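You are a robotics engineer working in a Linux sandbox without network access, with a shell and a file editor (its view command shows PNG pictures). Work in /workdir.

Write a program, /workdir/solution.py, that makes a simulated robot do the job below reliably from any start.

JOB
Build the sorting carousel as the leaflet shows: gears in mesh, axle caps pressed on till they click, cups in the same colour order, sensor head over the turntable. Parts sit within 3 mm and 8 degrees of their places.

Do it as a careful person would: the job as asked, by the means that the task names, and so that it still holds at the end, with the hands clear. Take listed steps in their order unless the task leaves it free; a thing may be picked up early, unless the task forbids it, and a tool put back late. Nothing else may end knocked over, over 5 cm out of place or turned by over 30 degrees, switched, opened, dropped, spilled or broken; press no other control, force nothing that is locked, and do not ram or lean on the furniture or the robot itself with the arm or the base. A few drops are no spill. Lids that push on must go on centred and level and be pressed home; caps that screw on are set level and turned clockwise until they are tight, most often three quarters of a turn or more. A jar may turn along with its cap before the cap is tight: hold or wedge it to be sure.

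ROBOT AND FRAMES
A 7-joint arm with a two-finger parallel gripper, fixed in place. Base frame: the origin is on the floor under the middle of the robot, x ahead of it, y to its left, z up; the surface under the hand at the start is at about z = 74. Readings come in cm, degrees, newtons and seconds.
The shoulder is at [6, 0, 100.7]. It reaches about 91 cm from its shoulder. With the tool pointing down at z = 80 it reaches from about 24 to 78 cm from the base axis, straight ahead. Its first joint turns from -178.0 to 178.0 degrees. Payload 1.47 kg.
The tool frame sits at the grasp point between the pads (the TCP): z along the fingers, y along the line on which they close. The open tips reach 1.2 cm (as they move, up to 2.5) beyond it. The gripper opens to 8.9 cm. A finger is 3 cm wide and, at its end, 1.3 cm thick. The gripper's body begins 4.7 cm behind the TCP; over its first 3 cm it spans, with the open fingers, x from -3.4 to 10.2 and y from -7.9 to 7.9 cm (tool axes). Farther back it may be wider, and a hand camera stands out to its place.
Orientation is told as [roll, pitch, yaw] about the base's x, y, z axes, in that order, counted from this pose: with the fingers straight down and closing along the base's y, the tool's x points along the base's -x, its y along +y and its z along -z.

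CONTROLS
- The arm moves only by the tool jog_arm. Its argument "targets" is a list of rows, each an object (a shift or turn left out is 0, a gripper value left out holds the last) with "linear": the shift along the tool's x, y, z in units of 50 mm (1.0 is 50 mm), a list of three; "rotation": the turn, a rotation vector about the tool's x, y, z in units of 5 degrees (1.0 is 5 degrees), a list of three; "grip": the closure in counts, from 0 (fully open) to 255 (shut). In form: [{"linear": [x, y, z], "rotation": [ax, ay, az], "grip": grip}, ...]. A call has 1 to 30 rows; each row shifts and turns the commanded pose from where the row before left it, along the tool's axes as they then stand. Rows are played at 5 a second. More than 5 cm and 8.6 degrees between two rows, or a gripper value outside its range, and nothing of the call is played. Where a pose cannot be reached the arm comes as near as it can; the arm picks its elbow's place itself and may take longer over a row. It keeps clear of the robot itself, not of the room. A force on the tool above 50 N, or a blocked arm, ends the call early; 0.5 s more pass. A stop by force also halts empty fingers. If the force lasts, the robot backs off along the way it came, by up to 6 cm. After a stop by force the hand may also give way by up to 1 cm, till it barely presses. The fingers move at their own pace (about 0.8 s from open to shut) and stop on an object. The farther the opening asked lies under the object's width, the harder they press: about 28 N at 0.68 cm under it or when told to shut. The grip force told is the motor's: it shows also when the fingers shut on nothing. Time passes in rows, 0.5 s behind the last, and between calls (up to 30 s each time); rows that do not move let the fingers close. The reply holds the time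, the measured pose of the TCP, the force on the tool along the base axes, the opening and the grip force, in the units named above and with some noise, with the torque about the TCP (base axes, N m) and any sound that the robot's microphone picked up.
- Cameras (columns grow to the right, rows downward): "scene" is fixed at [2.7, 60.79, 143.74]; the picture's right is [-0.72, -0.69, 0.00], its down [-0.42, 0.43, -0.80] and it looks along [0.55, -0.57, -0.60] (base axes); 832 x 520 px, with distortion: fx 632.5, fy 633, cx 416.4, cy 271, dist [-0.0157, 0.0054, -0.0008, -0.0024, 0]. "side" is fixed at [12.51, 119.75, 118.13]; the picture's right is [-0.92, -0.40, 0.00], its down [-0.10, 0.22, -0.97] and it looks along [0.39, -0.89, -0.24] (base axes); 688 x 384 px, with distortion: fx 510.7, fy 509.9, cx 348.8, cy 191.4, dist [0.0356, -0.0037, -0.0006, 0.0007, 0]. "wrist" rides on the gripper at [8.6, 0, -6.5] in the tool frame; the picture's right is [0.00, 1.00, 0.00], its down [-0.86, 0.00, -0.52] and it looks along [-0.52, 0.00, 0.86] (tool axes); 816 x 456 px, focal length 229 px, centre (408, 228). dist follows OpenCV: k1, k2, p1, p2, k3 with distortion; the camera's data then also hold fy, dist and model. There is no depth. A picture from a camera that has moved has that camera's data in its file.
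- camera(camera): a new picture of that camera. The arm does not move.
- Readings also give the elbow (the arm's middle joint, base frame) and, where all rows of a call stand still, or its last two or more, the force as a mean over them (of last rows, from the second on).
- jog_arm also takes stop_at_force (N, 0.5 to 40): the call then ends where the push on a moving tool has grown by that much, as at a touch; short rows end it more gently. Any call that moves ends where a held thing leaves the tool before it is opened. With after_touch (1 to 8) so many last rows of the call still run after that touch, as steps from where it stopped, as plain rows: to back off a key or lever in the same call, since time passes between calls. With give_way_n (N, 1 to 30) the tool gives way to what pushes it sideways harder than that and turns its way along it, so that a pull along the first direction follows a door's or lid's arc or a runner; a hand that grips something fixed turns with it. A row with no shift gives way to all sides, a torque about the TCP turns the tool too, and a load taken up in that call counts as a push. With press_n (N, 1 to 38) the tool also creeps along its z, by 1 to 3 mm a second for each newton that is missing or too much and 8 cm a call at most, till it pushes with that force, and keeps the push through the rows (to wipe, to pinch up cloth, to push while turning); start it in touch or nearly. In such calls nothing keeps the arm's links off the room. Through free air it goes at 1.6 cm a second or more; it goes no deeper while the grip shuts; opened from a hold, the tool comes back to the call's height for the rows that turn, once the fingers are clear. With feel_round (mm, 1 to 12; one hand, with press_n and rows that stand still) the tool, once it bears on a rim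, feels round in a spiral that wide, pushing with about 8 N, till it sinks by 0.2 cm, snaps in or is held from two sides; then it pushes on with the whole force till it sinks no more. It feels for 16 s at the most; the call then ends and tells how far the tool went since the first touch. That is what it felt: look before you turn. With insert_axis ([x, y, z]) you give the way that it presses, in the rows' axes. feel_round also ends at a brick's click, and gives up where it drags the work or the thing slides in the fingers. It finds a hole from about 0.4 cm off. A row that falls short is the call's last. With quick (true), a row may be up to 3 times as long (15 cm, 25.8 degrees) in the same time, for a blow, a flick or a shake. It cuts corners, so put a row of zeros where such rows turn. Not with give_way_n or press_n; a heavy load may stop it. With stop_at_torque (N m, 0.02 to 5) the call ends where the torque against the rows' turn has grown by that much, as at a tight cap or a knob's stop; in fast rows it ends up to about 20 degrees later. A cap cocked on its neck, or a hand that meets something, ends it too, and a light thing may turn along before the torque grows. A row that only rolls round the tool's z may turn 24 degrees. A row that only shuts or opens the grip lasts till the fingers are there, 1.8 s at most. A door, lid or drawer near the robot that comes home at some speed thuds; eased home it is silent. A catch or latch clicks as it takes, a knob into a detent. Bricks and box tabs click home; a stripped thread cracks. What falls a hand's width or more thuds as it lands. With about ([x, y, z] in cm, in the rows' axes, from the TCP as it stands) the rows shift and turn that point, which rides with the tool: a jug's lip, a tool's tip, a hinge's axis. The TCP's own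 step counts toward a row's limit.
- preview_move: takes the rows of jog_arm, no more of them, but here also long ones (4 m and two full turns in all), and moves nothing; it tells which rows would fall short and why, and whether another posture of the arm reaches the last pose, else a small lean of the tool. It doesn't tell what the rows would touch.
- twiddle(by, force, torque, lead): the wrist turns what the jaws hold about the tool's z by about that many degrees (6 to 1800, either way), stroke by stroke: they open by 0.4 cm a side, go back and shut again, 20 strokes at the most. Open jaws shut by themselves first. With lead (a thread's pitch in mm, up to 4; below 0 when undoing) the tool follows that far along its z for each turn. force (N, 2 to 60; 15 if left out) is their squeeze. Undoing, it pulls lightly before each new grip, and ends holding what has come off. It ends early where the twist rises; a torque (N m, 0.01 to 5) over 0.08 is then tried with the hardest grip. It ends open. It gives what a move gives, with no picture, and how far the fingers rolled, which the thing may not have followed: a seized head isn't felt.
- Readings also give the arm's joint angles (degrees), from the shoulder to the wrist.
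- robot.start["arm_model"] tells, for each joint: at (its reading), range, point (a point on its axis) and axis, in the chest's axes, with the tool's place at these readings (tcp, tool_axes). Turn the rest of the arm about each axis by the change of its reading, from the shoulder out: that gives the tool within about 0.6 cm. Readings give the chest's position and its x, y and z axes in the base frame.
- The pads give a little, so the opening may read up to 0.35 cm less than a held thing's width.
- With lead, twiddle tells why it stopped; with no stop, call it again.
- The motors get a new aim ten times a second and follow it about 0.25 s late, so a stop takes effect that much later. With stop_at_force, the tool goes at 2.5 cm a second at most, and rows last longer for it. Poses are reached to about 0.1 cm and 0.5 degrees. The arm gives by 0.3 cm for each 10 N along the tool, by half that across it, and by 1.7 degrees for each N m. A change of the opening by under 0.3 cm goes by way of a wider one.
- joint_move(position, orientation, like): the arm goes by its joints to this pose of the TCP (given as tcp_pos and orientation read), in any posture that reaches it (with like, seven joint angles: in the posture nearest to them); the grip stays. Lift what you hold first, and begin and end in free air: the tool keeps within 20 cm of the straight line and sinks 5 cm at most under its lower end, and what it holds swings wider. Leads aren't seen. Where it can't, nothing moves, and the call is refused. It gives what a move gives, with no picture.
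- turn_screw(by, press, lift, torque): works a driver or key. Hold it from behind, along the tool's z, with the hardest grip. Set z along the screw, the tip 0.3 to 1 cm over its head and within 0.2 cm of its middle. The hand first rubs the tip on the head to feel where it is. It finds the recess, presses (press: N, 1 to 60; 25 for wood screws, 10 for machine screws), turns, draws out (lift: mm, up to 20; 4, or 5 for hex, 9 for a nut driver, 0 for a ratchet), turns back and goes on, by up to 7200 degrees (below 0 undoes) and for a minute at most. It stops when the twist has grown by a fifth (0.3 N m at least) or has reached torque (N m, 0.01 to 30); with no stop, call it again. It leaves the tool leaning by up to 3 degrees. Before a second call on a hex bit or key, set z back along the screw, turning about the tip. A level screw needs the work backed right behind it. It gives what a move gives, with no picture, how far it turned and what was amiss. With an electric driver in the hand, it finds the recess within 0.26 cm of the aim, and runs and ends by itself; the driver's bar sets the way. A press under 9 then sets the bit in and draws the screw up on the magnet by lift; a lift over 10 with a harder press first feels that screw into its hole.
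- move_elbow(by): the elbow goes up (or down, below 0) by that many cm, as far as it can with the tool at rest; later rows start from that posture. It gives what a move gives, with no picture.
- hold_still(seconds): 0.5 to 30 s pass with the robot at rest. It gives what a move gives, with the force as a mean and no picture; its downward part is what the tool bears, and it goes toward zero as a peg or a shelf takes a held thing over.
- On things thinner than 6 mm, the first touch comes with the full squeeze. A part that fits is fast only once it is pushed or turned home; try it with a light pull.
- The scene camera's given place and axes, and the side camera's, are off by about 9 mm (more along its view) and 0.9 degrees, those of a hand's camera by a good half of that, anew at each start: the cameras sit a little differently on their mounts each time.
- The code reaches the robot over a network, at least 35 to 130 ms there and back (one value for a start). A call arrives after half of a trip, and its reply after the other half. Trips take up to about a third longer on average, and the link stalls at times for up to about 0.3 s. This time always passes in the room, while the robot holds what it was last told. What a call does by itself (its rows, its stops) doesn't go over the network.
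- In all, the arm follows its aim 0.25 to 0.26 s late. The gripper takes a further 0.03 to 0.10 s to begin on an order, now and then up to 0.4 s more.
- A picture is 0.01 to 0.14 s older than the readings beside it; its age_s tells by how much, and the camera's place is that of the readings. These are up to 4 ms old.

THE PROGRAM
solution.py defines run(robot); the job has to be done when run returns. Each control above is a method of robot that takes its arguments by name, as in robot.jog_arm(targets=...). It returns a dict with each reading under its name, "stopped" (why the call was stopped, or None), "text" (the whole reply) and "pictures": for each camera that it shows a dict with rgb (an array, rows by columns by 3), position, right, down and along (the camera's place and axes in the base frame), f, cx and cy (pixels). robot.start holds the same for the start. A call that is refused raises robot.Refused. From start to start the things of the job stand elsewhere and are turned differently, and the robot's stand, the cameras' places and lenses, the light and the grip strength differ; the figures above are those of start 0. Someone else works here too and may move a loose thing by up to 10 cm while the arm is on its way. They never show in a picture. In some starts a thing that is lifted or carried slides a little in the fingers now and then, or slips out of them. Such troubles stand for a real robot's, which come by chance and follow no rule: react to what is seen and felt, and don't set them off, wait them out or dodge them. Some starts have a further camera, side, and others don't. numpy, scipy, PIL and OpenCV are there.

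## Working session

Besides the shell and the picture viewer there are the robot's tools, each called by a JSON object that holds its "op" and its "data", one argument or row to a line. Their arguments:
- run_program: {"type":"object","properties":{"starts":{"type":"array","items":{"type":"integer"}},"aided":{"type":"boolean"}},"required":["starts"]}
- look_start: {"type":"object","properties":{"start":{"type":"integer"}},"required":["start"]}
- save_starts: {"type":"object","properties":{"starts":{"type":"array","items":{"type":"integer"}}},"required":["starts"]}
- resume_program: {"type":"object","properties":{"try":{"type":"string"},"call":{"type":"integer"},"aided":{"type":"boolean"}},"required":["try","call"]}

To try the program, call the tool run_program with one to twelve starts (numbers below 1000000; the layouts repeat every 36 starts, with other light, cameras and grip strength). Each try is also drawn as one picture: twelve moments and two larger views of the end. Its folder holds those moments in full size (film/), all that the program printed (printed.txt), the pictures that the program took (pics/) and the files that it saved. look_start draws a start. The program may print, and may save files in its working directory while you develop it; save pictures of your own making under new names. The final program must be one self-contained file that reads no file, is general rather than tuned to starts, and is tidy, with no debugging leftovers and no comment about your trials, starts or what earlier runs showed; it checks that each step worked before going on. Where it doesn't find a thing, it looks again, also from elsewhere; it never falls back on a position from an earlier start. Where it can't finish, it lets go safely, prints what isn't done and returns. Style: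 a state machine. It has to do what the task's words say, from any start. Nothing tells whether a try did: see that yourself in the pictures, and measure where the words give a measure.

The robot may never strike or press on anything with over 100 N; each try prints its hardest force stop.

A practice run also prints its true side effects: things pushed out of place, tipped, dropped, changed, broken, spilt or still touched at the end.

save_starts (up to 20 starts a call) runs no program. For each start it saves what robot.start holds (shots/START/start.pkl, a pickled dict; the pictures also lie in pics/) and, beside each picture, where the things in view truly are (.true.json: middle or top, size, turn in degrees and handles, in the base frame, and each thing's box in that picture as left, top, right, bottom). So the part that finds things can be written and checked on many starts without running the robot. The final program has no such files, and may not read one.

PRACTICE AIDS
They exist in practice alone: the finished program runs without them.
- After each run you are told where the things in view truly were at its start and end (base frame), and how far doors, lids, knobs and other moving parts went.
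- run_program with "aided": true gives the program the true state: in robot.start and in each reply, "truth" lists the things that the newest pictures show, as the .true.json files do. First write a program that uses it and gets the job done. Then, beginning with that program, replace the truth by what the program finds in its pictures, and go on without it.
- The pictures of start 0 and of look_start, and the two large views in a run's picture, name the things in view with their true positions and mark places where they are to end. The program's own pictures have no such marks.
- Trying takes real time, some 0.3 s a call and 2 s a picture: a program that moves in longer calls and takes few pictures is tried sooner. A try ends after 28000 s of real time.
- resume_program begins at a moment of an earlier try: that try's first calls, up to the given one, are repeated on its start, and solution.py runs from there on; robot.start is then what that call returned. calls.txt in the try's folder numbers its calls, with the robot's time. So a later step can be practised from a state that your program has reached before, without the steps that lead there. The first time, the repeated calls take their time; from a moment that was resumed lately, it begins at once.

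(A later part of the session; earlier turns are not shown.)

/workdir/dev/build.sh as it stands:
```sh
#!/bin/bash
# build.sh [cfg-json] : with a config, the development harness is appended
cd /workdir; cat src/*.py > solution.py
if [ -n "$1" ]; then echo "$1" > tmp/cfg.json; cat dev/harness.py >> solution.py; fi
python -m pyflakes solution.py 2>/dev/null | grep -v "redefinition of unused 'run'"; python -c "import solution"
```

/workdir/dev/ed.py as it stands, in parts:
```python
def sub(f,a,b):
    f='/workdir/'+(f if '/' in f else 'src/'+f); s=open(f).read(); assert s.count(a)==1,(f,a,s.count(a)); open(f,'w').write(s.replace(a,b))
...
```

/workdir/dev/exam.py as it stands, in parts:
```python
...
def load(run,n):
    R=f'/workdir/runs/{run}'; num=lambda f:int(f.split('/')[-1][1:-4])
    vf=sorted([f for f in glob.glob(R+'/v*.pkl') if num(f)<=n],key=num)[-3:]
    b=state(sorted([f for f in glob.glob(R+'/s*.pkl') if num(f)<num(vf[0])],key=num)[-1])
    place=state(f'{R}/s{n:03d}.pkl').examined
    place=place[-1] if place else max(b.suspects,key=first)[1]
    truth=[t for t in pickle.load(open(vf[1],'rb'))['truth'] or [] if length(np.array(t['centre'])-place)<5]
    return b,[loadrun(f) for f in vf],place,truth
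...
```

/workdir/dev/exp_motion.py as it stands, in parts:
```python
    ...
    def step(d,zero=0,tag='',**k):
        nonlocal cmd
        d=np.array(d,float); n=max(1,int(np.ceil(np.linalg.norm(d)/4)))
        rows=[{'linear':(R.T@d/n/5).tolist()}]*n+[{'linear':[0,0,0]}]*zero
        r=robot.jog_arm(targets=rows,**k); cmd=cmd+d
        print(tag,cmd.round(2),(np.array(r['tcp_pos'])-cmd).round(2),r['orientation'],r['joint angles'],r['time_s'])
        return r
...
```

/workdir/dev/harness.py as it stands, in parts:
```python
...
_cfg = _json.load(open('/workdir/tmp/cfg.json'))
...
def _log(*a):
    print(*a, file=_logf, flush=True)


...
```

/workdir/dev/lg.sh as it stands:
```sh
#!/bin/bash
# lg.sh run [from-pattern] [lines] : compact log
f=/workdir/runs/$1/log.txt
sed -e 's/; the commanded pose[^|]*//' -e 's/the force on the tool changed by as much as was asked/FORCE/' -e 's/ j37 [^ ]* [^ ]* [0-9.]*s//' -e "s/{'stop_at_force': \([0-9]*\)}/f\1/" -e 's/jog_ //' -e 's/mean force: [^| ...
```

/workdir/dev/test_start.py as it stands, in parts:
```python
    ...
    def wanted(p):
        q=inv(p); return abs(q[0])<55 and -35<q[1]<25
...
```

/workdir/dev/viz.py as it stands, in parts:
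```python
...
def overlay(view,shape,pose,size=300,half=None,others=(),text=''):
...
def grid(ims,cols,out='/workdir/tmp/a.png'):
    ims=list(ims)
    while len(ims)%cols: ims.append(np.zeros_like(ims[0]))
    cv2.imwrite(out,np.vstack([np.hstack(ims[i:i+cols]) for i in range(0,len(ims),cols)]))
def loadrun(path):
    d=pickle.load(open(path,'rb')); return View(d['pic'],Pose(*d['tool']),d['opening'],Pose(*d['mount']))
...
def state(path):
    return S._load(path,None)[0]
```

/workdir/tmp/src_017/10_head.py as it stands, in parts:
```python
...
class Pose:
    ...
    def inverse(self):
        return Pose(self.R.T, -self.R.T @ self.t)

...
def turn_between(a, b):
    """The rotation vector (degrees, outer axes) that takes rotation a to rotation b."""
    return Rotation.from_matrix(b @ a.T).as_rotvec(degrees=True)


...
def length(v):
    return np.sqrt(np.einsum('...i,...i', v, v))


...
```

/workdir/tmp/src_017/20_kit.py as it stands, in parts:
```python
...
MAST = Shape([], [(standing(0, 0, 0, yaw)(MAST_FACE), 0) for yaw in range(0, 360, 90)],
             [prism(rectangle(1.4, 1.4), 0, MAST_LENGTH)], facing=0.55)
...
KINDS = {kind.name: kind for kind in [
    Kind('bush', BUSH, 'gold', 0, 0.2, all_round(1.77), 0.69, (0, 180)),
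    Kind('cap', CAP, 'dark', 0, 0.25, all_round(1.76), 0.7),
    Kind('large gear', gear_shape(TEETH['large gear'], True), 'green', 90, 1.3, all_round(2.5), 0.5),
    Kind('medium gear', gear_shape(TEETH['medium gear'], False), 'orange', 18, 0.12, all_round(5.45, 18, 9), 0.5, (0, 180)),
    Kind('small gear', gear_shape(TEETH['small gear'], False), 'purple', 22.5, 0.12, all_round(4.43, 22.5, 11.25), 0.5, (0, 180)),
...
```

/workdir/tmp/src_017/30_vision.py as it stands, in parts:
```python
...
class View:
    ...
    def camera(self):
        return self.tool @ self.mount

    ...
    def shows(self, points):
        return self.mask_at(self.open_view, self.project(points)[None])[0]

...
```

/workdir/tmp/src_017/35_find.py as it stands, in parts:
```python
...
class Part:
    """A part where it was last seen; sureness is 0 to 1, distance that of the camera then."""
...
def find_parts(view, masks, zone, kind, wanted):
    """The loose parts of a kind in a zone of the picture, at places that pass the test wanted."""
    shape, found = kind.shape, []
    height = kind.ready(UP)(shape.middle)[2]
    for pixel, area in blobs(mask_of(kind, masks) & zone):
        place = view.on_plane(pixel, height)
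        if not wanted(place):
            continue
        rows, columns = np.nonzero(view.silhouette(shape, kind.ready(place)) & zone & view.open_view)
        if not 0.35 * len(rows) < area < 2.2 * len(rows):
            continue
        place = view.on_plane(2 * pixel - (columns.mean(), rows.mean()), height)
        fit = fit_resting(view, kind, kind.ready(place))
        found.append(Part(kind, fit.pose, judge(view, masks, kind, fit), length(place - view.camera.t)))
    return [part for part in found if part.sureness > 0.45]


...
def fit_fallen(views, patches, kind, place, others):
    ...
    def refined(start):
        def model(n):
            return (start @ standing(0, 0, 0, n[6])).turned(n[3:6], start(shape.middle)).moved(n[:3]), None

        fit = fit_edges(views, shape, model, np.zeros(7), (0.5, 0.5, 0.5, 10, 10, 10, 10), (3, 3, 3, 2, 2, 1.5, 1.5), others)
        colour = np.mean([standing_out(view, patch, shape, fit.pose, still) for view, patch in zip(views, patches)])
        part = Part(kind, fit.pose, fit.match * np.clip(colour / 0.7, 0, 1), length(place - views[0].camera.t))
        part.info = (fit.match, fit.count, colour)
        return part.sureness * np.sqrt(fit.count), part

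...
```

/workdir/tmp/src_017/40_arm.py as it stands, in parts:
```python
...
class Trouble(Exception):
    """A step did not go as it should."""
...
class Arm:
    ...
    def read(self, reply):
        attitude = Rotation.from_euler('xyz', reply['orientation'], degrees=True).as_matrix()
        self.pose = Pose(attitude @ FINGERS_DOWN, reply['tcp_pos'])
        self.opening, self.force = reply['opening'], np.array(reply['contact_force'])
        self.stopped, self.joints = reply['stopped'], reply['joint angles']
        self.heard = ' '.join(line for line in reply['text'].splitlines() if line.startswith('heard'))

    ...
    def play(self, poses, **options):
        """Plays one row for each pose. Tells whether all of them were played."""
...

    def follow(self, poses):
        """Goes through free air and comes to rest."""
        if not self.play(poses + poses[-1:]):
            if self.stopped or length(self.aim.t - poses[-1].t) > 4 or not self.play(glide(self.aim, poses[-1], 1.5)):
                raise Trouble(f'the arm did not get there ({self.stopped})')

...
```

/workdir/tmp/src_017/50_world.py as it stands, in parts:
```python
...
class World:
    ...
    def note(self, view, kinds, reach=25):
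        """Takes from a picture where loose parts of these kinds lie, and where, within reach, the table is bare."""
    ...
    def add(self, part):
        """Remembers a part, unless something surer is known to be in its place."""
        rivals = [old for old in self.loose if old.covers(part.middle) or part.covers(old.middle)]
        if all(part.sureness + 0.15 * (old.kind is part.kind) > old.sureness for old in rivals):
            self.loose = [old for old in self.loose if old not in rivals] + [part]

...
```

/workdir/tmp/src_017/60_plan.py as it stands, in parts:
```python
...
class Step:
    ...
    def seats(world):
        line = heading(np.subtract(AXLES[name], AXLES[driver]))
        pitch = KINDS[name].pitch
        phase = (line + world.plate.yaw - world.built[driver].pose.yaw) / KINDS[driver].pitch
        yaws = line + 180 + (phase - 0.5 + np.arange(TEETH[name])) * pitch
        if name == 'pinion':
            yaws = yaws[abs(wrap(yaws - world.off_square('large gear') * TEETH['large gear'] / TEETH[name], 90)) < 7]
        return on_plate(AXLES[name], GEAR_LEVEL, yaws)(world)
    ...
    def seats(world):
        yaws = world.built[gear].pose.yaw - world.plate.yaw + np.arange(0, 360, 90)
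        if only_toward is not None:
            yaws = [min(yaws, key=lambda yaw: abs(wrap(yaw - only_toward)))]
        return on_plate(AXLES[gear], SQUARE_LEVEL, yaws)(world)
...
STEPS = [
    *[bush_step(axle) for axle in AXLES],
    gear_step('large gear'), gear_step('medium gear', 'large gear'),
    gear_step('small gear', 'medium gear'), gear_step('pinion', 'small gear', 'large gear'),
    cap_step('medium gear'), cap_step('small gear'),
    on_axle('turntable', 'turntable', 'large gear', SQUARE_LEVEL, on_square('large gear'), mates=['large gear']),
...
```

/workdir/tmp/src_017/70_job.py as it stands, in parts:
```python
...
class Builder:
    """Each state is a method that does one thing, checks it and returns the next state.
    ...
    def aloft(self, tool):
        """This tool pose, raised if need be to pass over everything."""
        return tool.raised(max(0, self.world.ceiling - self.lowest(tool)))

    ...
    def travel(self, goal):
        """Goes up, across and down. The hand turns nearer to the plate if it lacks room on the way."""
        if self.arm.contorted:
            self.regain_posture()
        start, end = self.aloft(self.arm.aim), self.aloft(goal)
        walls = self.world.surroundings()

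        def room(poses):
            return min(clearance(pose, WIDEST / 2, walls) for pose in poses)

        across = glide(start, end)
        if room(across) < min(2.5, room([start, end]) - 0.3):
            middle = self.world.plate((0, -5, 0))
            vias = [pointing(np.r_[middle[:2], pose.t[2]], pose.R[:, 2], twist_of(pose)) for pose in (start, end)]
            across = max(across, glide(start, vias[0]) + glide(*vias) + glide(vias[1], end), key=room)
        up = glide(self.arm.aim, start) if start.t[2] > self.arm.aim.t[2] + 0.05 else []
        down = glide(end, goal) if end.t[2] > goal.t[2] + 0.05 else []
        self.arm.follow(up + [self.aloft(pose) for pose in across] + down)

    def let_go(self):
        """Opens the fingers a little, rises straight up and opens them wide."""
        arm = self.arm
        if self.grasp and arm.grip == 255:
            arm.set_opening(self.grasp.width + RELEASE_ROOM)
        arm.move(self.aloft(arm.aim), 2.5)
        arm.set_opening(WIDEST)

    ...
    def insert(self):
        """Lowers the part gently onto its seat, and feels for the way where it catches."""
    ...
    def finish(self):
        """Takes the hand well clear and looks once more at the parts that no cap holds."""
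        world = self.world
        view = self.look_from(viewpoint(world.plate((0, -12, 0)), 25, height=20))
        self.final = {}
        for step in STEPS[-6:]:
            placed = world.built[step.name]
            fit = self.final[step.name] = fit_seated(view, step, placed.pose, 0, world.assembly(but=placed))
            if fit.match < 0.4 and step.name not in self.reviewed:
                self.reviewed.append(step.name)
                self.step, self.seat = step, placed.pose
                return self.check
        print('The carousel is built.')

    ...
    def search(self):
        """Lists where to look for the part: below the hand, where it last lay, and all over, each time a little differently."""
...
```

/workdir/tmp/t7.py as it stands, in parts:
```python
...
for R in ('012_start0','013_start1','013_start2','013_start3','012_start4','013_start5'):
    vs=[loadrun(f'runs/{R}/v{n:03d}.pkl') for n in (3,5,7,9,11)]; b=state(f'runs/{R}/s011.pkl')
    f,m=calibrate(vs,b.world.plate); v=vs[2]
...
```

```bash
cd /workdir; dev/sum.sh 017_start14 017_start18 | cut -c1-330; cat dev/viz.py
```

```text
== 017_start14
calibrate [None] ->11 cpu 2.4 match 0.86 [-0.08 0.11 -3.16 0.16 0.01 0.9 -0.23 0.06 -0.45] plate [70.92 -5.39 74. ] -90.16
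bush large: <survey23> A0.75/c2.69/l10 C#30 c2.12 0.59/0.72 g0.87 K#38 [0.69 0.36 0.53]
bush medium: A0.92/c0.94/l0 C#45 c0.76 0.62/0.77 g0.29 K#53 [0.72 0.4 0.49]
bush small: A0.96/c0.94/l0 C#62 c0.88 0.47/0.74 g0.30 K#70 [0.66 0.4 0.5]
bush pinion: A0.97/c0.94/l0 C#79 c0.94 0.61/0.70 g0.13 K#89 [0.65 0.31 0.46]
large: A0.80/c0.13/l0 C#97 c0.00 0.73/0.74 g-0.02 K#105 [0.84 0.83 0.21]
medium: I0.82/-0.0 A0.99/c2.99/l24 C#116 c0.00 0.85/0.84 g-0.05 K#123 [0.97 0.97 0.28]
small: I0.89/-0.1 A0.91/c2.87/l10 A0.96/c2.86/l10 C#135 c2.26 0.81/0.81 g0.00 K#141 [0.9 0.48 0.27]
pinion: I0.88/-0.1,0.85/-0.0 A0.67/c0.55/l0 A0.71/c0.42/l0 C#152 c0.25 0.74/0.83 g0.01 K#159 [0.75 0.7 0.29]
cap medium: A1.00/c1.99/l10 C#168 c0.97 0.95/0.95 g0.07 s-0.08 K#178 [1.0 0.5 0.35]
cap small: A0.97/c1.46/l0 C#186 c1.63 0.95/0.97 g0.08 s-0.05 K#199 [0.79 0.38 0.34]
turntable: I0.83/0.1 A0.88/c2.65/l24 C#208 c0.00 0.68/0.67 g0.01 K#214 [0.84 0.84 0.82]
crank: I0.73/-1.0 A0.85/c0.74/l0 C#225 c0.35 0.57/0.67 g0.00 K#232 [0.59 0.56 0.37]
cap large: A1.00/c1.31/l10 C#240 c0.34 0.93/0.92 g0.08 s-0.02 K#253 [0.82 0.32 0.35]
cap pinion: A0.85/c2.44/l17 C#260 c0.49 0.64/0.69 g0.09 s-0.02 K#271 [0.09 0.12 0.1]
red cup: I0.78/-0.0 A0.79/c0.93/l0 C#280 c0.98 0.63/0.65 g0.02 K#288 [0.78 0.76 0.26]
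green cup: I0.65/0.1 A0.71/c0.91/l0 C#298 c0.60 0.50/0.69 g-0.03 K#304 [0.62 0.62 0.21]
blue cup: I0.62/0.1 A0.80/c0.91/l0 C#313 c0.97 0.67/0.73 g0.04 K#319 [0.7 0.71 0.22]
yellow cup: I0.57/0.4 A0.86/c0.91/l0 C#328 c0.77 0.63/0.66 g0.03 K#334 [0.85 0.84 0.22]
mast: A0.99/c0.52/l45 C#341 c0.37 0.63/0.66 g0.10 K#351 [0.79 0.71 0.65]
sensor head: A0.92/c0.12/l0 C#359 c0.00 0.91/0.87 g0.06 K#366 [0.97 0.74 0.31]
mast: <finish368> K#375 [0.0 0.0 0.0 0.0 0.0 0.0 0.0 0.0 0.0 0.0 0.0 0.0]
 !!the part is not to be seen on its seat!! A0.03/c50.88/l55 !!the part is not clear to see!! E#392 0.49/a60/z-0.22 R2.61/l54>-10/a4 !!the fingers met something!! E#409 0.13/a62/z3.62 E#426 0.51/a60/z-0.27 R15.48/l54>-10/a4 !!the fingers met something!! E#456 0.49/a60/z-0.30 R19.01/l54>-10/a4 !!the fingers met something!! E#479 
== 017_start18
calibrate [None] ->11 cpu 2.4 match 0.96 [ 0.48 0.15 3.14 -0.41 -0.15 -0.25 0.26 0.07 0.12] plate [ 65.98 -10.35 74. ] -89.86
bush large: <survey23> A0.97/c2.69/l10 C#30 c / !!the arm did not get there (stopped in ro!! E#41 0.91/a89/z-0.08 R5.32/l-5>58/a26 <put_down51> E#59 0.96/a0/z0.00 A0.94/c2.69/l10 C#66 c1.99 0.71/0.77 g1.05 K#73 [0.85 0.81 0.65]
bush medium: A0.91/c0.94/l0 C#80 c0.83 0.80/0.80 g0.21 K#90 [0.82 0.78 0.52]
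bush small: A0.91/c0.94/l0 C#97 c0.68 0.80/0.82 g0.23 K#103 [0.6 0.31 0.51]
bush pinion: A1.00/c0.94/l0 C#110 c0.83 0.77/0.76 g0.20 K#116 [0.81 0.52 0.61]
large: A0.85/c0.69/l10 C#123 c0.00 0.86/0.87 g-0.04 K#131 [0.89 0.87 0.27]
medium: I0.89/-0.1 A0.95/c6.51/l36 C#141 c1.80 0.84/0.86 g0.67 K#147 [0.97 0.96 0.82]
small: I0.94/-0.0 A0.96/c2.86/l10 C#156 c1.94 0.88/0.89 g0.00 K#162 [0.93 0.92 0.29]
pinion: I0.89/0.1,0.88/0.0 A0.81/c1.28/l17 C#171 c0.00 0.85/0.86 g-0.00 K#177 [0.8 0.82 0.51]
cap medium: A1.00/c1.46/l0 C#185 c1.25 0.71/0.90 g0.07 s-0.03 K#196 [0.99 0.99 0.42]
cap small: A1.00/c1.46/l0 C#202 c1.08 0.71/0.90 !!the arm did not get there (stopped in ro!! E#213 1.00/a0/z0.00 A1.00/c1.46/l0 C#220 c1.57 1.00/1.00 g0.09 s-0.03 K#230 [0.76 0.35 0.38]
turntable: I0.88/0.0 A0.79/c0.14/l0 C#239 c0.00 0.67/0.64 g0.01 K#245 [0.82 0.83 0.14]
crank: I0.84/-0.3 A0.84/c0.73/l0 C#255 c0.35 0.85/0.85 g0.01 K#261 [0.75 0.78 0.36]
cap large: A0.98/c1.28/l10 C#270 c0.53 0.90/0.90 g0.10 s-0.01 K#280 [0.92 0.9 0.35]
cap pinion: A1.00/c0.86/l0 C#287 c1.02 1.00/1.00 g0.14 s0.01 K#298 [0.29 0.31 0.24]
red cup: I0.87/-0.0 A0.79/c1.08/l0 A0.82/c0.91/l0 C#309 c0.48 0.72/0.74 g0.05 K#315 [0.93 0.94 0.4]
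green cup: I0.83/-0.2 A0.78/c0.91/l0 C#324 c0.60 0.63/0.71 g0.03 K#330 [0.93 0.94 0.31]
blue cup: I0.75/0.2 A0.81/c0.91/l0 C#339 c0.77 0.66/0.72 g0.06 K#348 [0.78 0.78 0.27]
yellow cup: I0.68/0.2 A0.95/c0.91/l0 C#357 c0.68 0.67/0.73 g0.05 K#364 [0.82 0.81 0.23]
mast: A0.99/c0.25/l45 C#372 c0.00 0.67/0.73 g0.26 K#379 [0.98 0.95 0.87]
sensor head: A0.94/c0.12/l0 C#387 c0.00 0.48/0.84 g0.05 K#393 [0.92 0.85 0.46]
mast: <finish395> K#402 [0.0 0.0 0.0 0.0 0.0 0.0 0.0 0.0 0.0 0.0 0.0 0.0]
 !!the part is not to be seen on its seat!! A0.43/c44.11/l35 !!nothing of the right width is between th!! E#437 0.08/a61/z-0.33 A0.55/c44.32/l55 !!the arm did not get there (stopped in ro!! E#465 0.32/a13/z0.27 E#476 0.29/a0/z0.08 !!the part is not to be found!! !!the arm did not get there (None)!! E#503 0.04/a46/z9.20 E#510 0.2
import sys; sys.path.insert(0,'/workdir'); sys.path.insert(0,'/workdir/dev')
import pickle, numpy as np, cv2
import solution as S
from solution import *
np.set_printoptions(suppress=True,linewidth=200,precision=3)
def mkview(pic,mount,opening=8.87):
    C=Rotation.from_matrix(np.stack([pic['right'],pic['down'],pic['along']],1)).as_matrix()
    return View(pic,Pose(C,pic['position'])@GIVEN_MOUNT.inverse(),opening,mount)
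def loadv(run,names,mount): return [mkview(pickle.load(open(f'{run}/{n}.pkl','rb'))['pic'],mount) for n in names]
def overlay(view,shape,pose,size=300,half=None,others=(),text=''):
    own,nrm,sh=view.edges(shape,pose,others)
    px=view.project(pose(shape.corners)); c=(px.min(0)+px.max(0))/2; half=half or min(300,np.ptp(px,axis=0).max()/2*1.15+4)
    k=size/2/half
    M=np.array([[k,0,size/2-k*c[0]],[0,k,size/2-k*c[1]]])
    im=cv2.warpAffine(view.rgb,M,(size,size),flags=cv2.INTER_CUBIC).clip(0,255).astype(np.uint8)[:,:,::-1].copy()
    if len(own):
        q=view.project(pose(own)); m,w,_=view.nearest_edges(q,nrm,sh,1.5)
        for p,mm,ww in zip(q*k+M[:,2],m,w):
            cv2.circle(im,tuple((p*16).astype(int)),12,(255,255,0) if abs(mm)<.8 and ww>.25 else (255,0,255),-1,cv2.LINE_AA,4)
    cv2.putText(im,text,(2,12),0,0.4,(0,0,255),1,cv2.LINE_AA)
    return im
def grid(ims,cols,out='/workdir/tmp/a.png'):
    ims=list(ims)
    while len(ims)%cols: ims.append(np.zeros_like(ims[0]))
    cv2.imwrite(out,np.vstack([np.hstack(ims[i:i+cols]) for i in range(0,len(ims),cols)]))
def loadrun(path):
    d=pickle.load(open(path,'rb')); return View(d['pic'],Pose(*d['tool']),d['opening'],Pose(*d['mount']))
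def crop(view,point,half=80,size=400,text=''):
    c=view.project(np.array(point,float)); k=size/2/half
    M=np.array([[k,0,size/2-k*c[0]],[0,k,size/2-k*c[1]]])
    im=cv2.warpAffine(view.rgb,M,(size,size),flags=cv2.INTER_CUBIC).clip(0,255).astype(np.uint8)[:,:,::-1].copy()
    cv2.putText(im,text,(2,12),0,0.4,(0,0,255),1,cv2.LINE_AA); return im
def state(path):
    return S._load(path,None)[0]
```

```bash
cd /workdir; grep -h -E '^(approach|examine|rescue) \[mast' runs/017_start20/log.txt | head -12 | cut -c1-200; echo; grep -h -E '^(approach|examine|rescue) \[mast' runs/017_start14/log.txt | head -12| cut -c1-200; echo;  grep -h -E '^(approach|examine|rescue) \[mast' runs/017_start18/log.txt | head -8| cut -c1-200; echo; dev/lg.sh 017_start20 'approach \[bush for the pinion' 24; echo;  dev/lg.sh 017_start20 'inspect \[pinion' 30
```

```text
approach [mast] ->398 cpu 1.6 [ 31.91 -29.03  74.7 ] yaw 79.3 sure 0.77 cost 0.36 lean 35 twist 54
approach [mast] ->441 cpu 1.1 [27.74  7.48 74.7 ] yaw -89.9 sure 0.41 cost 44.81 lean 45 twist -75
approach [mast] ->460 cpu 0.2 [ 57.81 -52.54  74.7 ] yaw -180.0 sure 0.96 cost 58.67 lean 45 twist -46
examine [mast] ->487 cpu 8.7 sure 0.13 [  0.24 908.     0.39] at [ 59.08 -52.72  74.6 ] askew 1 low -0.29
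examine [mast] ->494 cpu 11.5 sure 0.08 [  0.23 190.     0.23] at [55.27 10.91 78.65] askew 61 low -0.28
examine [mast] ->501 cpu 13.5 sure 0.06 [  0.35 483.     0.13] at [53.62 12.93 74.44] askew 2 low -0.50
examine [mast] ->510 cpu 13.2 sure 0.34 [  0.55 681.     0.43] at [35.11 51.36 76.04] askew 1 low 1.03
examine [mast] ->521 cpu 13.1 sure 0.24 [  0.56 681.     0.3 ] at [ 60.16 -52.74  73.58] askew 1 low -1.30
examine [mast] ->529 cpu 13.4 sure 0.07 [  0.18 681.     0.26] at [ 77.01 -33.74  79.42] askew 0 low 4.63
examine [mast] ->554 cpu 13.7 sure 0.04 [  0.16 217.     0.19] at [56.91 12.95 78.76] askew 58 low -0.09
examine [mast] ->560 cpu 13.7 sure 0.12 [  0.44 681.     0.19] at [ 53.99 -14.    74.88] askew 0 low 0.15
examine [mast] ->570 cpu 11.7 sure 0.24 [  0.43 908.     0.38] at [27.32  9.69 73.42] askew 1 low -1.67

approach [mast] ->336 cpu 1.3 [ 60.14 -37.54  74.7 ] yaw 117.8 sure 0.99 cost 0.52 lean 45 twist 28
approach [mast] ->379 cpu 1.1 [ 88.37 -28.59  74.7 ] yaw 166.3 sure 0.03 cost 50.88 lean 55 twist -6
examine [mast] ->392 cpu 13.8 sure 0.49 [  0.7  681.     0.49] at [ 88.97 -29.5   78.55] askew 60 low -0.22
rescue [mast] ->393 cpu 2.0 cost 2.61 lean 54 slant -0.01 twist -20 put 0.3 lean -10 askew 4
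examine [mast] ->409 cpu 15.2 sure 0.13 [  0.57 227.     0.16] at [ 73.57 -16.72  82.57] askew 62 low 3.62
examine [mast] ->426 cpu 15.2 sure 0.51 [  0.73 681.     0.49] at [ 89.74 -29.58  78.51] askew 60 low -0.27
rescue [mast] ->427 cpu 2.1 cost 15.48 lean 54 slant -0.01 twist -22 put 0.3 lean -10 askew 4
examine [mast] ->456 cpu 13.6 sure 0.49 [  0.7  681.     0.49] at [ 90.14 -29.62  78.48] askew 60 low -0.30
rescue [mast] ->457 cpu 1.7 cost 19.01 lean 54 slant -0.01 twist -22 put 0.3 lean -10 askew 4
examine [mast] ->479 cpu 14.1 sure 0.09 [ 0.29 82.    0.22] at [70.14  7.71 78.5 ] askew 59 low -0.27
examine [mast] ->489 cpu 12.2 sure 0.08 [  0.27 582.     0.21] at [71.69 -7.52 79.64] askew 16 low 3.51
examine [mast] ->496 cpu 12.4 sure 0.51 [  0.71 681.     0.51] at [ 90.63 -29.66  78.56] askew 60 low -0.22

approach [mast] ->367 cpu 1.4 [ 42.63 -37.59  74.7 ] yaw 104.8 sure 0.99 cost 0.25 lean 45 twist 30
approach [mast] ->406 cpu 1.2 [37.76  4.76 74.7 ] yaw -90.2 sure 0.43 cost 44.11 lean 35 twist -83
examine [mast] ->437 cpu 13.7 sure 0.08 [ 0.36 76.    0.17] at [65.28  2.41 78.49] askew 61 low -0.33
approach [mast] ->438 cpu 0.3 [ 41.83 -62.46  74.7 ] yaw -179.8 sure 0.55 cost 44.32 lean 55 twist -62
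examine [mast] ->465 cpu 12.8 sure 0.32 [  0.45 681.     0.5 ] at [48.88 40.65 76.4 ] askew 13 low 0.27
examine [mast] ->476 cpu 11.3 sure 0.29 [  0.54 681.     0.37] at [ 44.12 -62.5   74.93] askew 0 low 0.08
examine [mast] ->503 cpu 18.2 sure 0.04 [  0.25 131.     0.12] at [ 76.49 -21.94  87.54] askew 46 low 9.20
examine [mast] ->510 cpu 12.6 sure 0.24 [  0.46 681.     0.37] at [37.47  7.38 74.02] askew 16 low -2.33

approach [bush for the pinion] ->70 cpu 4.9 [ 38.5 -46.58 74.69] yaw -0.0 sure 0.94 cost 1.47 lean 0 twist 125
#71 4 t 192.7 [38.49, -46.55, 80.59] err [-0.01 0.03 -0.01] F [1.0, -0.1, -0.3] o 3.11 
#72 10 f8 t 195.3 [38.44, -46.57, 76.67] err [-0.06 0.01 -0.03] F [-0.4, 1.4, 0.2] o 3.11 
#73 1 t 196.5 [38.44, -46.57, 76.69] err [-0.03 0.02 0.01] F [-0.9, 0.5, 0.6] o 1.83 
#74 30 t 203.6 [48.65, -23.98, 87.26] err [-0.1 -0.07 -0.03] F [0.4, 0.7, 0.2] o 1.73 
#75 17 t 207.6 [55.22, -9.63, 87.23] err [ 0. 0.04 -0.06] F [-0.8, 0.3, -0.6] o 1.73 
carry [bush for the pinion] ->76 cpu 1.4 cost 0.88 drop 0.4 twist -101 still 0.49 n=97 [ 0.11 -0.01 0.1 -0.14 -0. ] slid 0.78 [-0.31 0. 0.39 1.83]
#77 30 t 215.6 [55.2, -9.86, 87.77] err [-0. 0.2 -0. ] F [-0.4, -0.1, -0.9] o 1.73 
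#78 1 t 216.4 [55.2, -10.03, 87.77] err [-0. 0.03 -0. ] F [-0.5, -0.6, 0.0] o 1.73 
carry [bush for the pinion] ->79 cpu 1.2 cost 0.15 drop 0 twist 78 still 0.68 n=101 [ 0.01 0. -0.02 -0.02 0. ] slid 0.72 [ 0.05 0. -0.05 0.05]
#80 5 t 218.9 [55.22, -10.08, 84.97] err [ 0.02 -0.02 -0.04] F [0.5, 0.6, 0.2] o 1.73 
#81 25 f7 t 220.7 [55.3, -10.12, 84.26] err [ 0.09 -0.04 6.27] F [1.2, 0.7, -0.5] o 1.73 stopped in row 6: FORCE
#82 23 f11 t 222.3 [55.28, -10.15, 84.14] err [-0. -0.02 6.15] F [0.2, 0.4, 0.2] o 1.73 stopped in row 5: FORCE
#83 3 {'press_n': 12, 'feel_round': 4} t 231.8 [55.17, -9.95, 83.37] err [-0.11 0.21 -0.76] F [1.2, 0.2, -0.5] o 1.73 mean force: [-0.91, 1.98, 7.34] | the tool went since the first touch: [-0.09, 0.03, -0.16] | stopped in row 3: it sank and bears again, or is
#84 3 {'press_n': 12, 'feel_round': 4} t 240.2 [55.09, -9.89, 83.15] err [-0.06 0.06 -0.24] F [0.9, 0.6, 1.1] o 1.73 mean force: [-0.49, 0.72, 7.58] | the tool went since the first touch: [-0.09, 0.04, -0.26] | stopped in row 3: it sank and bears again, or is 
#85 3 {'press_n': 12, 'feel_round': 4} t 251.7 [55.17, -9.86, 77.62] err [ 0.09 0.04 -5.5 ] F [0.1, 0.9, 0.6] o 1.73 mean force: [-0.25, 0.09, 5.79] | the tool went since the first touch: [0.07, 0.05, -5.53] | stopped in row 3: it sank and bears again, or is h
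insert [bush for the pinion] ->85 cpu 0.1 gap -0.55
#86 1 t 252.7 [55.16, -9.86, 77.62] err [-0.01 0.01 0.02] F [0.2, -0.7, -0.1] o 2.55 
#87 7 t 254.6 [55.11, -9.84, 87.16] err [-0.06 0.03 -0.05] F [-0.1, 0.2, 0.1] o 2.55 
#88 1 t 256.0 [55.1, -9.86, 87.17] err [-0.04 -0. -0.01] F [0.9, -0.9, -0.4] o 8.84 
check [bush for the pinion] ->89 cpu 0.1 match [0.87, 0.52, 0.57] n=149 [ 0. 0.01 0.03 -0.09 -0.07 -0. ]
inspect [large gear] ->89 cpu 0.0 
choose [large gear] ->89 cpu 0.0 
#90 10 t 259.1 [60.24, -26.34, 81.66] err [ 0.09 -0. -0.13] F [-0.3, 0.3, 0.5] o 3.93 
approach [large gear] ->91 cpu 2.2 [ 60.21 -26.35 75.9 ] yaw 52.1 sure 0.79 cost 0.13 lean 0 twist 72

inspect [pinion] ->143 cpu 0.9 match 0.89/0.1,0.88/0.0
choose [pinion] ->143 cpu 0.0 
#144 11 t 372.8 [44.09, -7.89, 81.82] err [ 0.02 -0.12 0.03] F [-0.1, 0.5, -0.3] o 3.88 
approach [pinion] ->145 cpu 5.5 [44.08 -7.72 75.9 ] yaw 77.8 sure 0.79 cost 0.41 lean 0 twist 31
#146 3 t 378.7 [44.09, -7.67, 81.7] err [0.01 0.05 0.01] F [0.2, 0.0, 0.5] o 3.88 
#147 10 f8 t 381.3 [44.02, -7.62, 77.78] err [-0.06 0.1 -0.01] F [-0.4, -0.4, -0.1] o 3.88 
#148 2 t 382.3 [44.07, -7.61, 77.8] err [-0.01 0.11 0.01] F [-0.1, 0.1, 0.1] o 3.88 
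#149 2 t 383.3 [44.03, -7.74, 77.77] err [-0.05 -0.02 -0.02] F [0.2, 0.0, 0.4] o 3.88 
#150 1 t 384.5 [44.04, -7.76, 77.77] err [-0.01 -0.03 -0. ] F [-0.7, 0.3, 0.2] o 0.0 
TROUBLE nothing of the right width is between the fingers
#151 1 t 385.7 [44.04, -7.76, 77.78] err [-0.01 -0.03 0.01] F [0.3, 0.2, -0.6] o 3.21 
#152 7 t 387.7 [44.04, -7.75, 87.13] err [-0.01 -0.02 0.03] F [0.2, 0.0, 0.5] o 3.21 
#153 1 t 389.1 [44.04, -7.75, 87.13] err [-0. -0.01 0.02] F [0.2, -1.2, -1.1] o 8.87 
recover [pinion] ->153 cpu 0.0 
search [pinion] ->153 cpu 0.4 
#154 4 t 391.1 [40.62, -4.26, 87.12] err [ 0.02 -0.14 0.02] F [-0.1, -0.8, -0.5] o 8.87 
scan [pinion] ->155 cpu 9.0 0.76[40.1 -4.2 75.8]
scan [pinion] ->155 cpu 0.0 0.76[40.1 -4.2 75.8]
#156 24 t 405.9 [39.97, -4.16, 87.1] err [-0.08 0.07 0. ] F [0.4, -0.1, -0.4] o 8.87 
#158 19 t 410.8 [39.99, -4.24, 87.18] err [-0.06 -0.01 0.08] F [0.1, -0.4, -0.3] o 8.87 
#160 19 t 415.6 [40.08, -4.26, 87.08] err [ 0.03 -0.03 -0.02] F [0.0, -0.2, -0.2] o 8.87 
examine [pinion] ->161 cpu 26.4 sure 0.77 [ 0.77 1308. 0.83] at [40.26 -4.34 75.9 ] askew 0 low 0.00
#162 19 t 445.7 [52.06, -5.73, 87.15] err [0.03 0.05 0.05] F [0.2, -0.6, -0.2] o 8.87 
inspect [pinion] ->163 cpu 1.0 match 0.93/-0.1,0.87/0.0
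choose [pinion] ->163 cpu 0.0 
#164 13 t 450.5 [40.26, -4.26, 81.9] err [0. 0.08 0.11] F [-0.6, 0.1, 0.5] o 3.88 
approach [pinion] ->165 cpu 4.0 [40.26 -4.32 75.9 ] yaw 66.1 sure 0.73 cost 0.39 lean 0 twist 47
#166 3 t 454.9 [40.2, -4.31, 81.68] err [-0.06 0.01 -0.01] F [0.4, 0.1, 0.3] o 3.88 
#167 10 f8 t 457.5 [40.22, -4.33, 77.79] err [-0.04 -0.01 0. ] F [-0.1, -0.8, 0.5] o 3.88 
#168 1 t 458.7 [40.23, -4.33, 77.8] err [-0.01 -0.01 0.02] F [0.1, -0.3, 0.5] o 2.47 
#169 24 t 464.4 [55.03, -9.72, 88.41] err [-0.18 0.02 0.01] F [-0.8, -0.6, -0.3] o 2.47 
```

```bash
cd /workdir; for r in 017_start19 017_start20 017_start14 017_start18; do echo $r; grep -h '^carry' runs/$r/log.txt | sed -e 's/  */ /g' -e 's/cpu [0-9.]* //' | awk '{print}' | python -c "
import sys,re
for l in sys.stdin:
    m=re.search(r'still (\S+).*slid (\S+)',l)
    if m and float(m[2])>float(m[1])+0.085: print(l.strip()[:170])
"; done; cat dev/slides.py; cat dev/inhand.py
```

```text
017_start19
carry [medium gear] ->131 cost 0.00 drop 0 twist 84 still 0.12 n=365 [ 0.01 0.01 0. -0.02 -0.22] slid 0.93 [-0.01 -0.02 -0.43 0.31]
017_start20
carry [bush for the medium gear] ->46 cost 0.91 drop 0.4 twist 86 still 0.72 n=103 [-0.01 -0. 0.03 0.03 0. ] slid 0.81 [-0.12 -0.01 0.13 0.48]
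carry [bush for the pinion] ->76 cost 0.88 drop 0.4 twist -101 still 0.49 n=97 [ 0.11 -0.01 0.1 -0.14 -0. ] slid 0.78 [-0.31 0. 0.39 1.83]
017_start14
carry [bush for the large gear] ->30 cost 2.12 drop 1.3 twist 59 still 0.59 n=97 [ 0.01 -0.01 0.03 -0.05 -0. ] slid 0.72 [-0.12 -0. 0.15 0.22]
carry [bush for the medium gear] ->45 cost 0.76 drop 0.4 twist 83 still 0.62 n=101 [ 0. -0.02 0.03 -0.04 -0. ] slid 0.77 [-0.11 -0. 0.13 0.94]
carry [bush for the small gear] ->62 cost 0.88 drop 0.4 twist 80 still 0.47 n=99 [-0.05 -0.01 -0.02 -0.08 0. ] slid 0.74 [-0.17 0. 0.2 1.16]
carry [bush for the pinion] ->79 cost 0.94 drop 0.4 twist 107 still 0.61 n=95 [-0.03 -0. -0.01 0.05 0. ] slid 0.70 [-0.11 -0. 0.13 1.11]
carry [pinion] ->152 cost 0.25 drop 0 twist 112 still 0.74 n=199 [ 0. -0.02 0.05 0.19 0.72] slid 0.83 [-0.05 0.01 0.06 2.03]
carry [crank] ->225 cost 0.35 drop 0 twist 83 still 0.57 n=208 [ 0.05 -0.03 0.04 0.43 -0. ] slid 0.67 [ 0.05 0. -0.27 7.48]
carry [green cup] ->298 cost 0.60 drop 0 twist 104 still 0.50 n=189 [ 0.01 -0.02 -0.03 -0.52 -0. ] slid 0.69 [ 0.02 -0. -0.01 -1.43]
017_start18
carry [cap for the medium gear] ->185 cost 1.25 drop 0 twist 107 still 0.71 n=59 [-0.02 -0. 0.02 0. 0. ] slid 0.90 [-0.11 -0.01 0.12 0.12]
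carry [cap for the small gear] ->202 cost 1.08 drop 0 twist 105 still 0.71 n=59 [-0.02 -0. 0.02 0. 0. ] slid 0.90 [-0.11 -0.02 0.12 0.12]
carry [sensor head] ->387 cost 0.00 drop 0 twist -89 still 0.48 n=164 [-0.02 -0.03 -0. 0.14 -0. ] slid 0.84 [-0.18 0.03 0.29 1.92]
import sys,glob; sys.path.insert(0,'/workdir/dev')
from viz import *
for R in sys.argv[1:]:
    print('==',R); prev=None; where={}
    for f in sorted(glob.glob(f'/workdir/runs/{R}/v*.pkl')):
        d=pickle.load(open(f,'rb')); tool=Pose(*d['tool']); tr=d['truth'] or []
        near=[t for t in tr if length(np.array(t['centre'])-tool.t)<4.5]
        if near:
            t=min(near,key=lambda t:length(np.array(t['centre'])-tool.t)); q=tool.inverse()(t['centre'])
            if prev and prev[0]==t['name'] and int(f[-7:-4])-prev[2]<9 and abs(d['opening']-prev[3])<.3 and (length(q-prev[1])>.16 or (t['tilt']>2 and 'mast' not in t['name'])): print(f[-7:-4],t['name'],'moved in hand',(q-prev[1]).round(2),'tilt',t['tilt'])
            prev=(t['name'],q,int(f[-7:-4]),d['opening'])
        for t in tr:
            c=np.array(t['centre'])
            if t['foot_top_z'][0]<74.1 and length(c-tool.t)>4.5:
                old=where.setdefault(t['name'],[])
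                if not any(length(c-o)<.25 for o in old):
                    if len(old)>=(4 if t['name'] in('brass bush','axle cap') else 1): print(f[-7:-4],t['name'],'now on the table at',c,'tilt',t['tilt'],'was',old[0] if len(old)==1 else '')
                    old.append(c)
import sys,re; sys.path.insert(0,'/workdir/dev')
from viz import *
for R in sys.argv[1:]:
    L=open(f'/workdir/runs/{R}/log.txt').read(); out=[]
    for name,p,c in re.findall(r'pick \[([^\]]*)\] ->(\d+)[^\n]*\n(?:    #[^\n]*\n)+carry \[\1\] ->(\d+)',L):
        try: v=loadrun(f'/workdir/runs/{R}/v{int(c):03d}.pkl'); o=pickle.load(open(f'/workdir/runs/{R}/v{int(c):03d}.pkl','rb'))['opening']
        except FileNotFoundError: continue
        b=state(f'/workdir/runs/{R}/s{int(p):03d}.pkl'); k=b.step.kind
        still,slid=fit_held(v,k,b.grasp.tool.inverse(),o); before,now=v.tool@b.grasp.tool.inverse(),slid.pose
        shift=now(k.shape.middle)-before(k.shape.middle); across=length(np.cross(shift,unit(now.t-v.camera.t))); swing=length(turn_between(before.R,now.R))
        if slid.match-still.match>.08 or still.match<.5: out.append(f'{k.name}#{c} {still.match:.2f}/{slid.match:.2f} a{across:.2f} l{length(shift):.2f} s{swing:.0f}')
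    print(R,'; '.join(out),flush=True)
```

```bash
cd /workdir; cat > tmp/t1.py <<'E'
import sys,glob; sys.path.insert(0,'/workdir/dev')
from viz import *
ims=[]
for R,n,p in (('017_start20',459,(57.8,-52.5,74.7)),('017_start20',441,(27.74,7.48,74.7)),('017_start18',437,(41.83,-62.46,74.7)),('017_start14',379,(88.37,-28.59,74.7))):
    fs=sorted(glob.glob(f'/workdir/runs/{R}/s*.pkl')); 
    # first state that holds the false mast
    for f in fs:
        b=state(f)
        c=[q for q in (b.world.loose if b.world else []) if q.kind.name=='mast' and length(q.middle-p)<2]
        if c: break
    k=int(f[-7:-4]); print(R,k,[round(q.sureness,2) for q in c], b.world.plate.inverse()(p), b.world.near_edge)
    vs=[g for g in sorted(glob.glob(f'/workdir/runs/{R}/v*.pkl')) if int(g[-7:-4])<=k]
    best=None
    for g in vs[-8:]:
        v=loadrun(g)
        if v.shows(np.array([p]))[0] and (best is None or length(v.camera.t-p)<best[0]): best=(length(v.camera.t-p),v,g)
    if k>30: best=(0,loadrun(vs[-1]),vs[-1])
    v=best[1]
    ims.append(overlay(v,MAST,c[0].pose,400,90,text=R+best[2][-8:]))
grid(ims,4)
E
python tmp/t1.py
```

```text
017_start20 398 [0.96] [52.112  1.789  0.7  ] -27.0
017_start20 145 [0.55] [ -7.879 -28.249   0.7  ] -27.0
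017_start18 367 [0.55] [ 52.054 -24.276   0.7  ] -27.0
017_start14 55 [0.48] [23.155 17.51   0.7  ] -27.0
```

View /workdir/tmp/a.png

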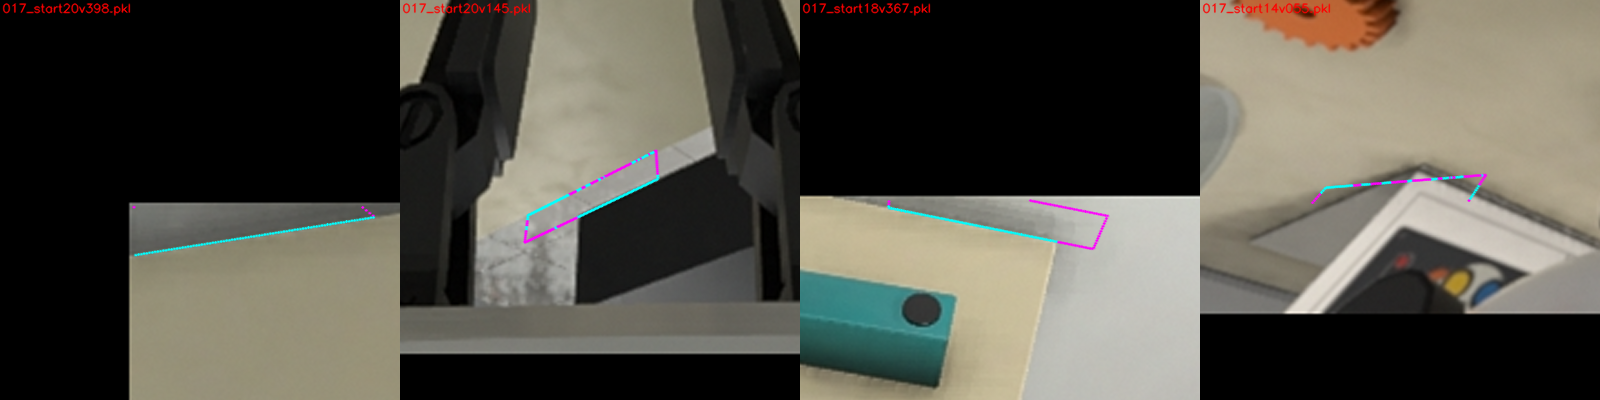

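```bash
cd /workdir; cat > tmp/e1.py <<'E'
import sys; sys.path.insert(0,'/workdir/dev')
from ed import *
sub('35_find.py',"    return [part for part in found if part.sureness > 0.45]",
"    return [part for part in found if part.sureness > 0.45 and wanted(part.middle) and view.shows(part.corners).mean() > 0.85]")
sub('35_find.py',"np.clip(colour / 0.7, 0, 1)","np.interp(colour, (0.35, 0.7), (0, 1))")
sub('70_job.py',"""        for step in STEPS[-6:]:
            placed""","""        for step in (step for step in STEPS if step.name.endswith(('cup', 'head'))):
            placed""")
sub('70_job.py','''"""Takes the hand well clear and looks once more at the parts that no cap holds."""''','''"""Takes the hand well clear and looks once more at the cups and the sensor head, which no cap holds."""''')
sub('70_job.py','''        """Goes up, across and down. The hand turns nearer to the plate if it lacks room on the way."""''',
'''        """Goes up, across and down. If it lacks room on the way, the hand turns nearer to the plate, or else creeps."""''')
sub('70_job.py',"""        self.arm.follow(up + [self.aloft(pose) for pose in across] + down)
""","""        way = up + [self.aloft(pose) for pose in across] + down
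        self.arm.follow(way, **({'stop_at_force': 10} if room(way) < min(0.5, room(way[:1]) - 0.3) else {}))
""")
sub('40_arm.py','''    def follow(self, poses):
        """Goes through free air and comes to rest."""
        if not self.play(poses + poses[-1:]):''','''    def follow(self, poses, **options):
        """Goes through free air and comes to rest."""
        if not self.play(poses + poses[-1:], **options):''')
E
python tmp/e1.py
cat > tmp/slip.py <<'E'
# opens the fingers somewhere on the way, once for each listed step
_rng = np.random.default_rng(int(_os.getcwd().split('start')[-1]) + _cfg.get('seed', 0)) if _logf else None
_carry, _dropped = Builder.carry, set()
def carry(self):
    name = self.step.name
    if name in _dropped or not any(name.startswith(d) for d in _cfg['drop']):
        return _carry(self)
    _dropped.add(name)
    arm = self.arm
    def follow(poses, **options):
        del arm.follow
        low = next((k for k, p in enumerate(poses) if length((p.t - poses[0].t)[:2]) > 1), 3)
        k = int(min(len(poses) - 2, _rng.integers(low, max(low + 1, int(low + _cfg.get('share', 1.0) * (len(poses) - low))))))
        poses = poses[:k + 2]
        if len(poses) > 30:
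            arm.play(poses[:-30]); poses = poses[-30:]
        rows = []
        for i, pose in enumerate(poses):
            rows.append({'linear': ((pose.t - arm.aim.t) @ arm.aim.R / 5).round(5).tolist(),
                         'rotation': (turn_between(arm.aim.R, pose.R) @ arm.aim.R / 5).round(5).tolist(),
                         'grip': 255 if i < len(poses) - 3 else 0})
            arm.aim = pose
        arm.read(arm.robot.jog_arm(targets=rows))
        _log('DROP', name, self.world.plate.inverse()(arm.pose.t))
        raise Trouble('dropped')
    arm.follow = follow
    return _carry(self)
def give_up(self):
    _log('SKIP', self.step.name)
    try:
        self.let_go()
    except Trouble:
        pass
    self.world.built[self.step.name] = Part(self.step.kind, self.step.seats(self.world)[0])
    return self.next_step
Builder.carry, Builder.give_up = carry, give_up
TROUBLES_PER_STEP = _cfg.get('troubles', 6)
E
cat dev/test_start.py dev/surv.py | head -80; for r in 017_start19 017_start20 017_start18; do grep -h "left the tool" runs/$r/log.txt | grep -v TROUBLE | cut -c1-150; done
```

```text
import sys; sys.path.insert(0,'/workdir/dev')
from viz import *
import glob, json, time
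NAMES={'brass bush':'bush','crank handle':'crank','square mast':'mast'}
ims=[]
for n in sorted(int(p.split('/')[-1]) for p in glob.glob('/workdir/shots/*')):
    d=pickle.load(open(f'/workdir/shots/{n}/start.pkl','rb'))
    v=mkview(d['pictures']['wrist'],GIVEN_MOUNT)
    T=json.load(open(glob.glob(f'/workdir/shots/{n}/pics/*wrist.true.json')[0]))['things']
    t=time.time(); P=find_plate(v); t1=time.time()-t
    if P is None: print(n,'NO PLATE'); continue
    tc=table_colour_around([v],P); masks=colour_masks(v,tc)
    inv=P.inverse()
    def wanted(p):
        q=inv(p); return abs(q[0])<55 and -35<q[1]<25
    t=time.time(); out=[]
    for k in KINDS.values():
        for p in find_parts(v,masks,k,TABLE,wanted):
            tt=[x for x in T if NAMES.get(x['name'],x['name'].replace(' sorting',''))==k.name]
            e=min([length(p.middle[:2]-x['centre'][:2]) for x in tt]+[99])
            out.append((k.name,round(float(p.sureness),2),e,inv(p.middle)[:2].round()))
    good=[o for o in out if o[2]<2]
    print(n,P.t.round(1),round(P.yaw),round(t1,1),round(time.time()-t,1),'good',len(good),'/',len([x for x in T if 'box' in x and v.shows(np.array([x['centre']]))[0]]),'min',min([(float(o[1]),o[0]) for o in good]+[(9,'')]),'caps',[o[1] for o in out if o[0]=='cap'],'false',[(o[0],o[1],o[3].tolist()) for o in out if o[2]>=2 and o[0]!='cap'])
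    px,seen=plan_view(v,P,np.arange(-70,70,.35),np.arange(-40,45,.35))
    im=v.sample(px).astype(np.uint8); im[v.mask_at(masks['table'],px)]//=np.array([2,1,2],np.uint8); im[~seen]=0
    im=np.ascontiguousarray(im.transpose(1,0,2)[::-1,:,::-1]); cv2.putText(im,str(n),(2,12),0,0.4,(0,0,255),1); ims.append(im)
grid(ims[:16],4)
import sys,json; sys.path.insert(0,'/workdir/dev')
from maps import *
NAMES={'brass bush':'bush','axle cap':'cap','crank handle':'crank','square mast':'mast'}
for R in sys.argv[1:]:
    W,vs=replay(R); n=R.split('start')[1]
    tr=json.load(open(f'/workdir/shots/{int(n)%36}/pics/000_scene.true.json'))['things']+json.load(open(f'/workdir/shots/{int(n)%36}/pics/000_wrist.true.json'))['things']
    tr=list({tuple(t['centre']):t for t in tr}.values()); used=[]; miss=[]
    for t in tr:
        name=NAMES.get(t['name'],t['name'].replace(' sorting','')); ps=[p for p in W.loose if p.kind.name==name and length((p.middle-t['centre'])[:2])<1]
        used+=ps
        if not ps: miss.append((name,W.plate.inverse()(t['centre'])[:2].round(0)))
    print(R,'edge',W.near_edge,'caps',sum(p.kind.name=='cap' for p in W.loose),'miss',miss,'extra',[(p.kind.name,W.plate.inverse()(p.middle)[:2].round(0),round(p.sureness,2)) for p in W.loose if p not in used and p.kind.name!='cap'],'weakest',min((round(p.sureness,2),p.kind.name) for p in used))
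    #108 jog_ 22  t 281.3 [63.05, -19.15, 87.38] err [  4.07 -21.41   0.06] F [0.9, 2.5, -0.1] o 0.0 j37 -8.6 42.2 2.0s heard: thud | stopped in row 1
    #298 jog_ 21  t 696.1 [54.12, 14.62, 88.56] err [-9.97  9.55 -0.1 ] F [-0.3, -2.8, -1.1] o 0.0 j37 9.1 28.4 2.2s heard: thud | stopped in row 15: 
    #257 jog_ 21  t 646.3 [49.04, 6.19, 87.3] err [-6.92  3.06 -0.03] F [0.3, -0.7, 0.5] o 0.01 j37 14.9 -59.3 2.0s stopped in row 13: the held thing 
    #30 jog_ 23  t 101.8 [58.55, -11.1, 87.59] err [-7.5  -4.6   0.06] F [-1.2, 1.6, -1.2] o 0.02 j37 4.1 51.9 2.4s heard: thud | stopped in row 15: t
    #202 jog_ 15  t 513.8 [60.23, -12.52, 87.37] err [-6.79  3.79 -0.03] F [-1.7, -0.1, -1.7] o 0.0 j37 -19.5 97.5 1.8s heard: thud | stopped in row 1
```

```bash
cd /workdir; dev/build.sh '{}'; cat > dev/surv.py <<'E'
import sys,json,glob; sys.path.insert(0,'/workdir/dev')
from viz import *
NAMES={'brass bush':'bush','axle cap':'cap','crank handle':'crank','square mast':'mast'}
for R in sys.argv[1:]:
    n=R.split('start')[1]; D=f'/workdir/runs/{R}'
    fs=sorted(glob.glob(D+'/v*.pkl'))
    b=state(D+'/s011.pkl'); W=b.world
    for f in fs[5:11]:
        v=loadrun(f); W.note(v,list(KINDS.values()),np.inf)
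    tr=json.load(open(f'/workdir/shots/{int(n)%36}/pics/000_scene.true.json'))['things']+json.load(open(f'/workdir/shots/{int(n)%36}/pics/000_wrist.true.json'))['things']
    tr=list({tuple(t['centre']):t for t in tr}.values()); used=[]; miss=[]
    for t in tr:
        name=NAMES.get(t['name'],t['name'].replace(' sorting','')); ps=[p for p in W.loose if p.kind.name==name and length((p.middle-t['centre'])[:2])<1]
        used+=ps
        if not ps: miss.append((name,W.plate.inverse()(t['centre'])[:2].round(0)))
    print(R,'edge',W.near_edge,'caps',sum(p.kind.name=='cap' for p in W.loose),'miss',miss,'extra',[(p.kind.name,W.plate.inverse()(p.middle)[:2].round(0),round(p.sureness,2)) for p in W.loose if p not in used and p.kind.name!='cap'],'weakest',min((round(p.sureness,2),p.kind.name) for p in used),flush=True)
E
python dev/surv.py 017_start14 017_start18 017_start19 017_start20 016_start8 015_start1 015_start6 015_start7 014_start3 014_start5 2>&1 | cut -c1-300
```

```text
017_start14 edge -27.0 caps 4 miss [] extra [] weakest (0.61, 'pinion')
017_start18 edge -27.0 caps 4 miss [] extra [] weakest (0.65, 'pinion')
017_start19 edge -27.0 caps 5 miss [] extra [] weakest (0.71, 'blue cup')
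017_start20 edge -27.0 caps 4 miss [] extra [] weakest (0.64, 'blue cup')
016_start8 edge -27.0 caps 4 miss [] extra [] weakest (0.76, 'blue cup')
015_start1 edge -27.0 caps 4 miss [] extra [] weakest (0.66, 'blue cup')
015_start6 edge -27.0 caps 4 miss [] extra [] weakest (0.62, 'red cup')
015_start7 edge -27.0 caps 4 miss [] extra [] weakest (0.71, 'bush')
014_start3 edge -27.0 caps 4 miss [] extra [] weakest (0.73, 'large gear')
014_start5 edge -27.0 caps 4 miss [] extra [] weakest (0.7, 'pinion')
```

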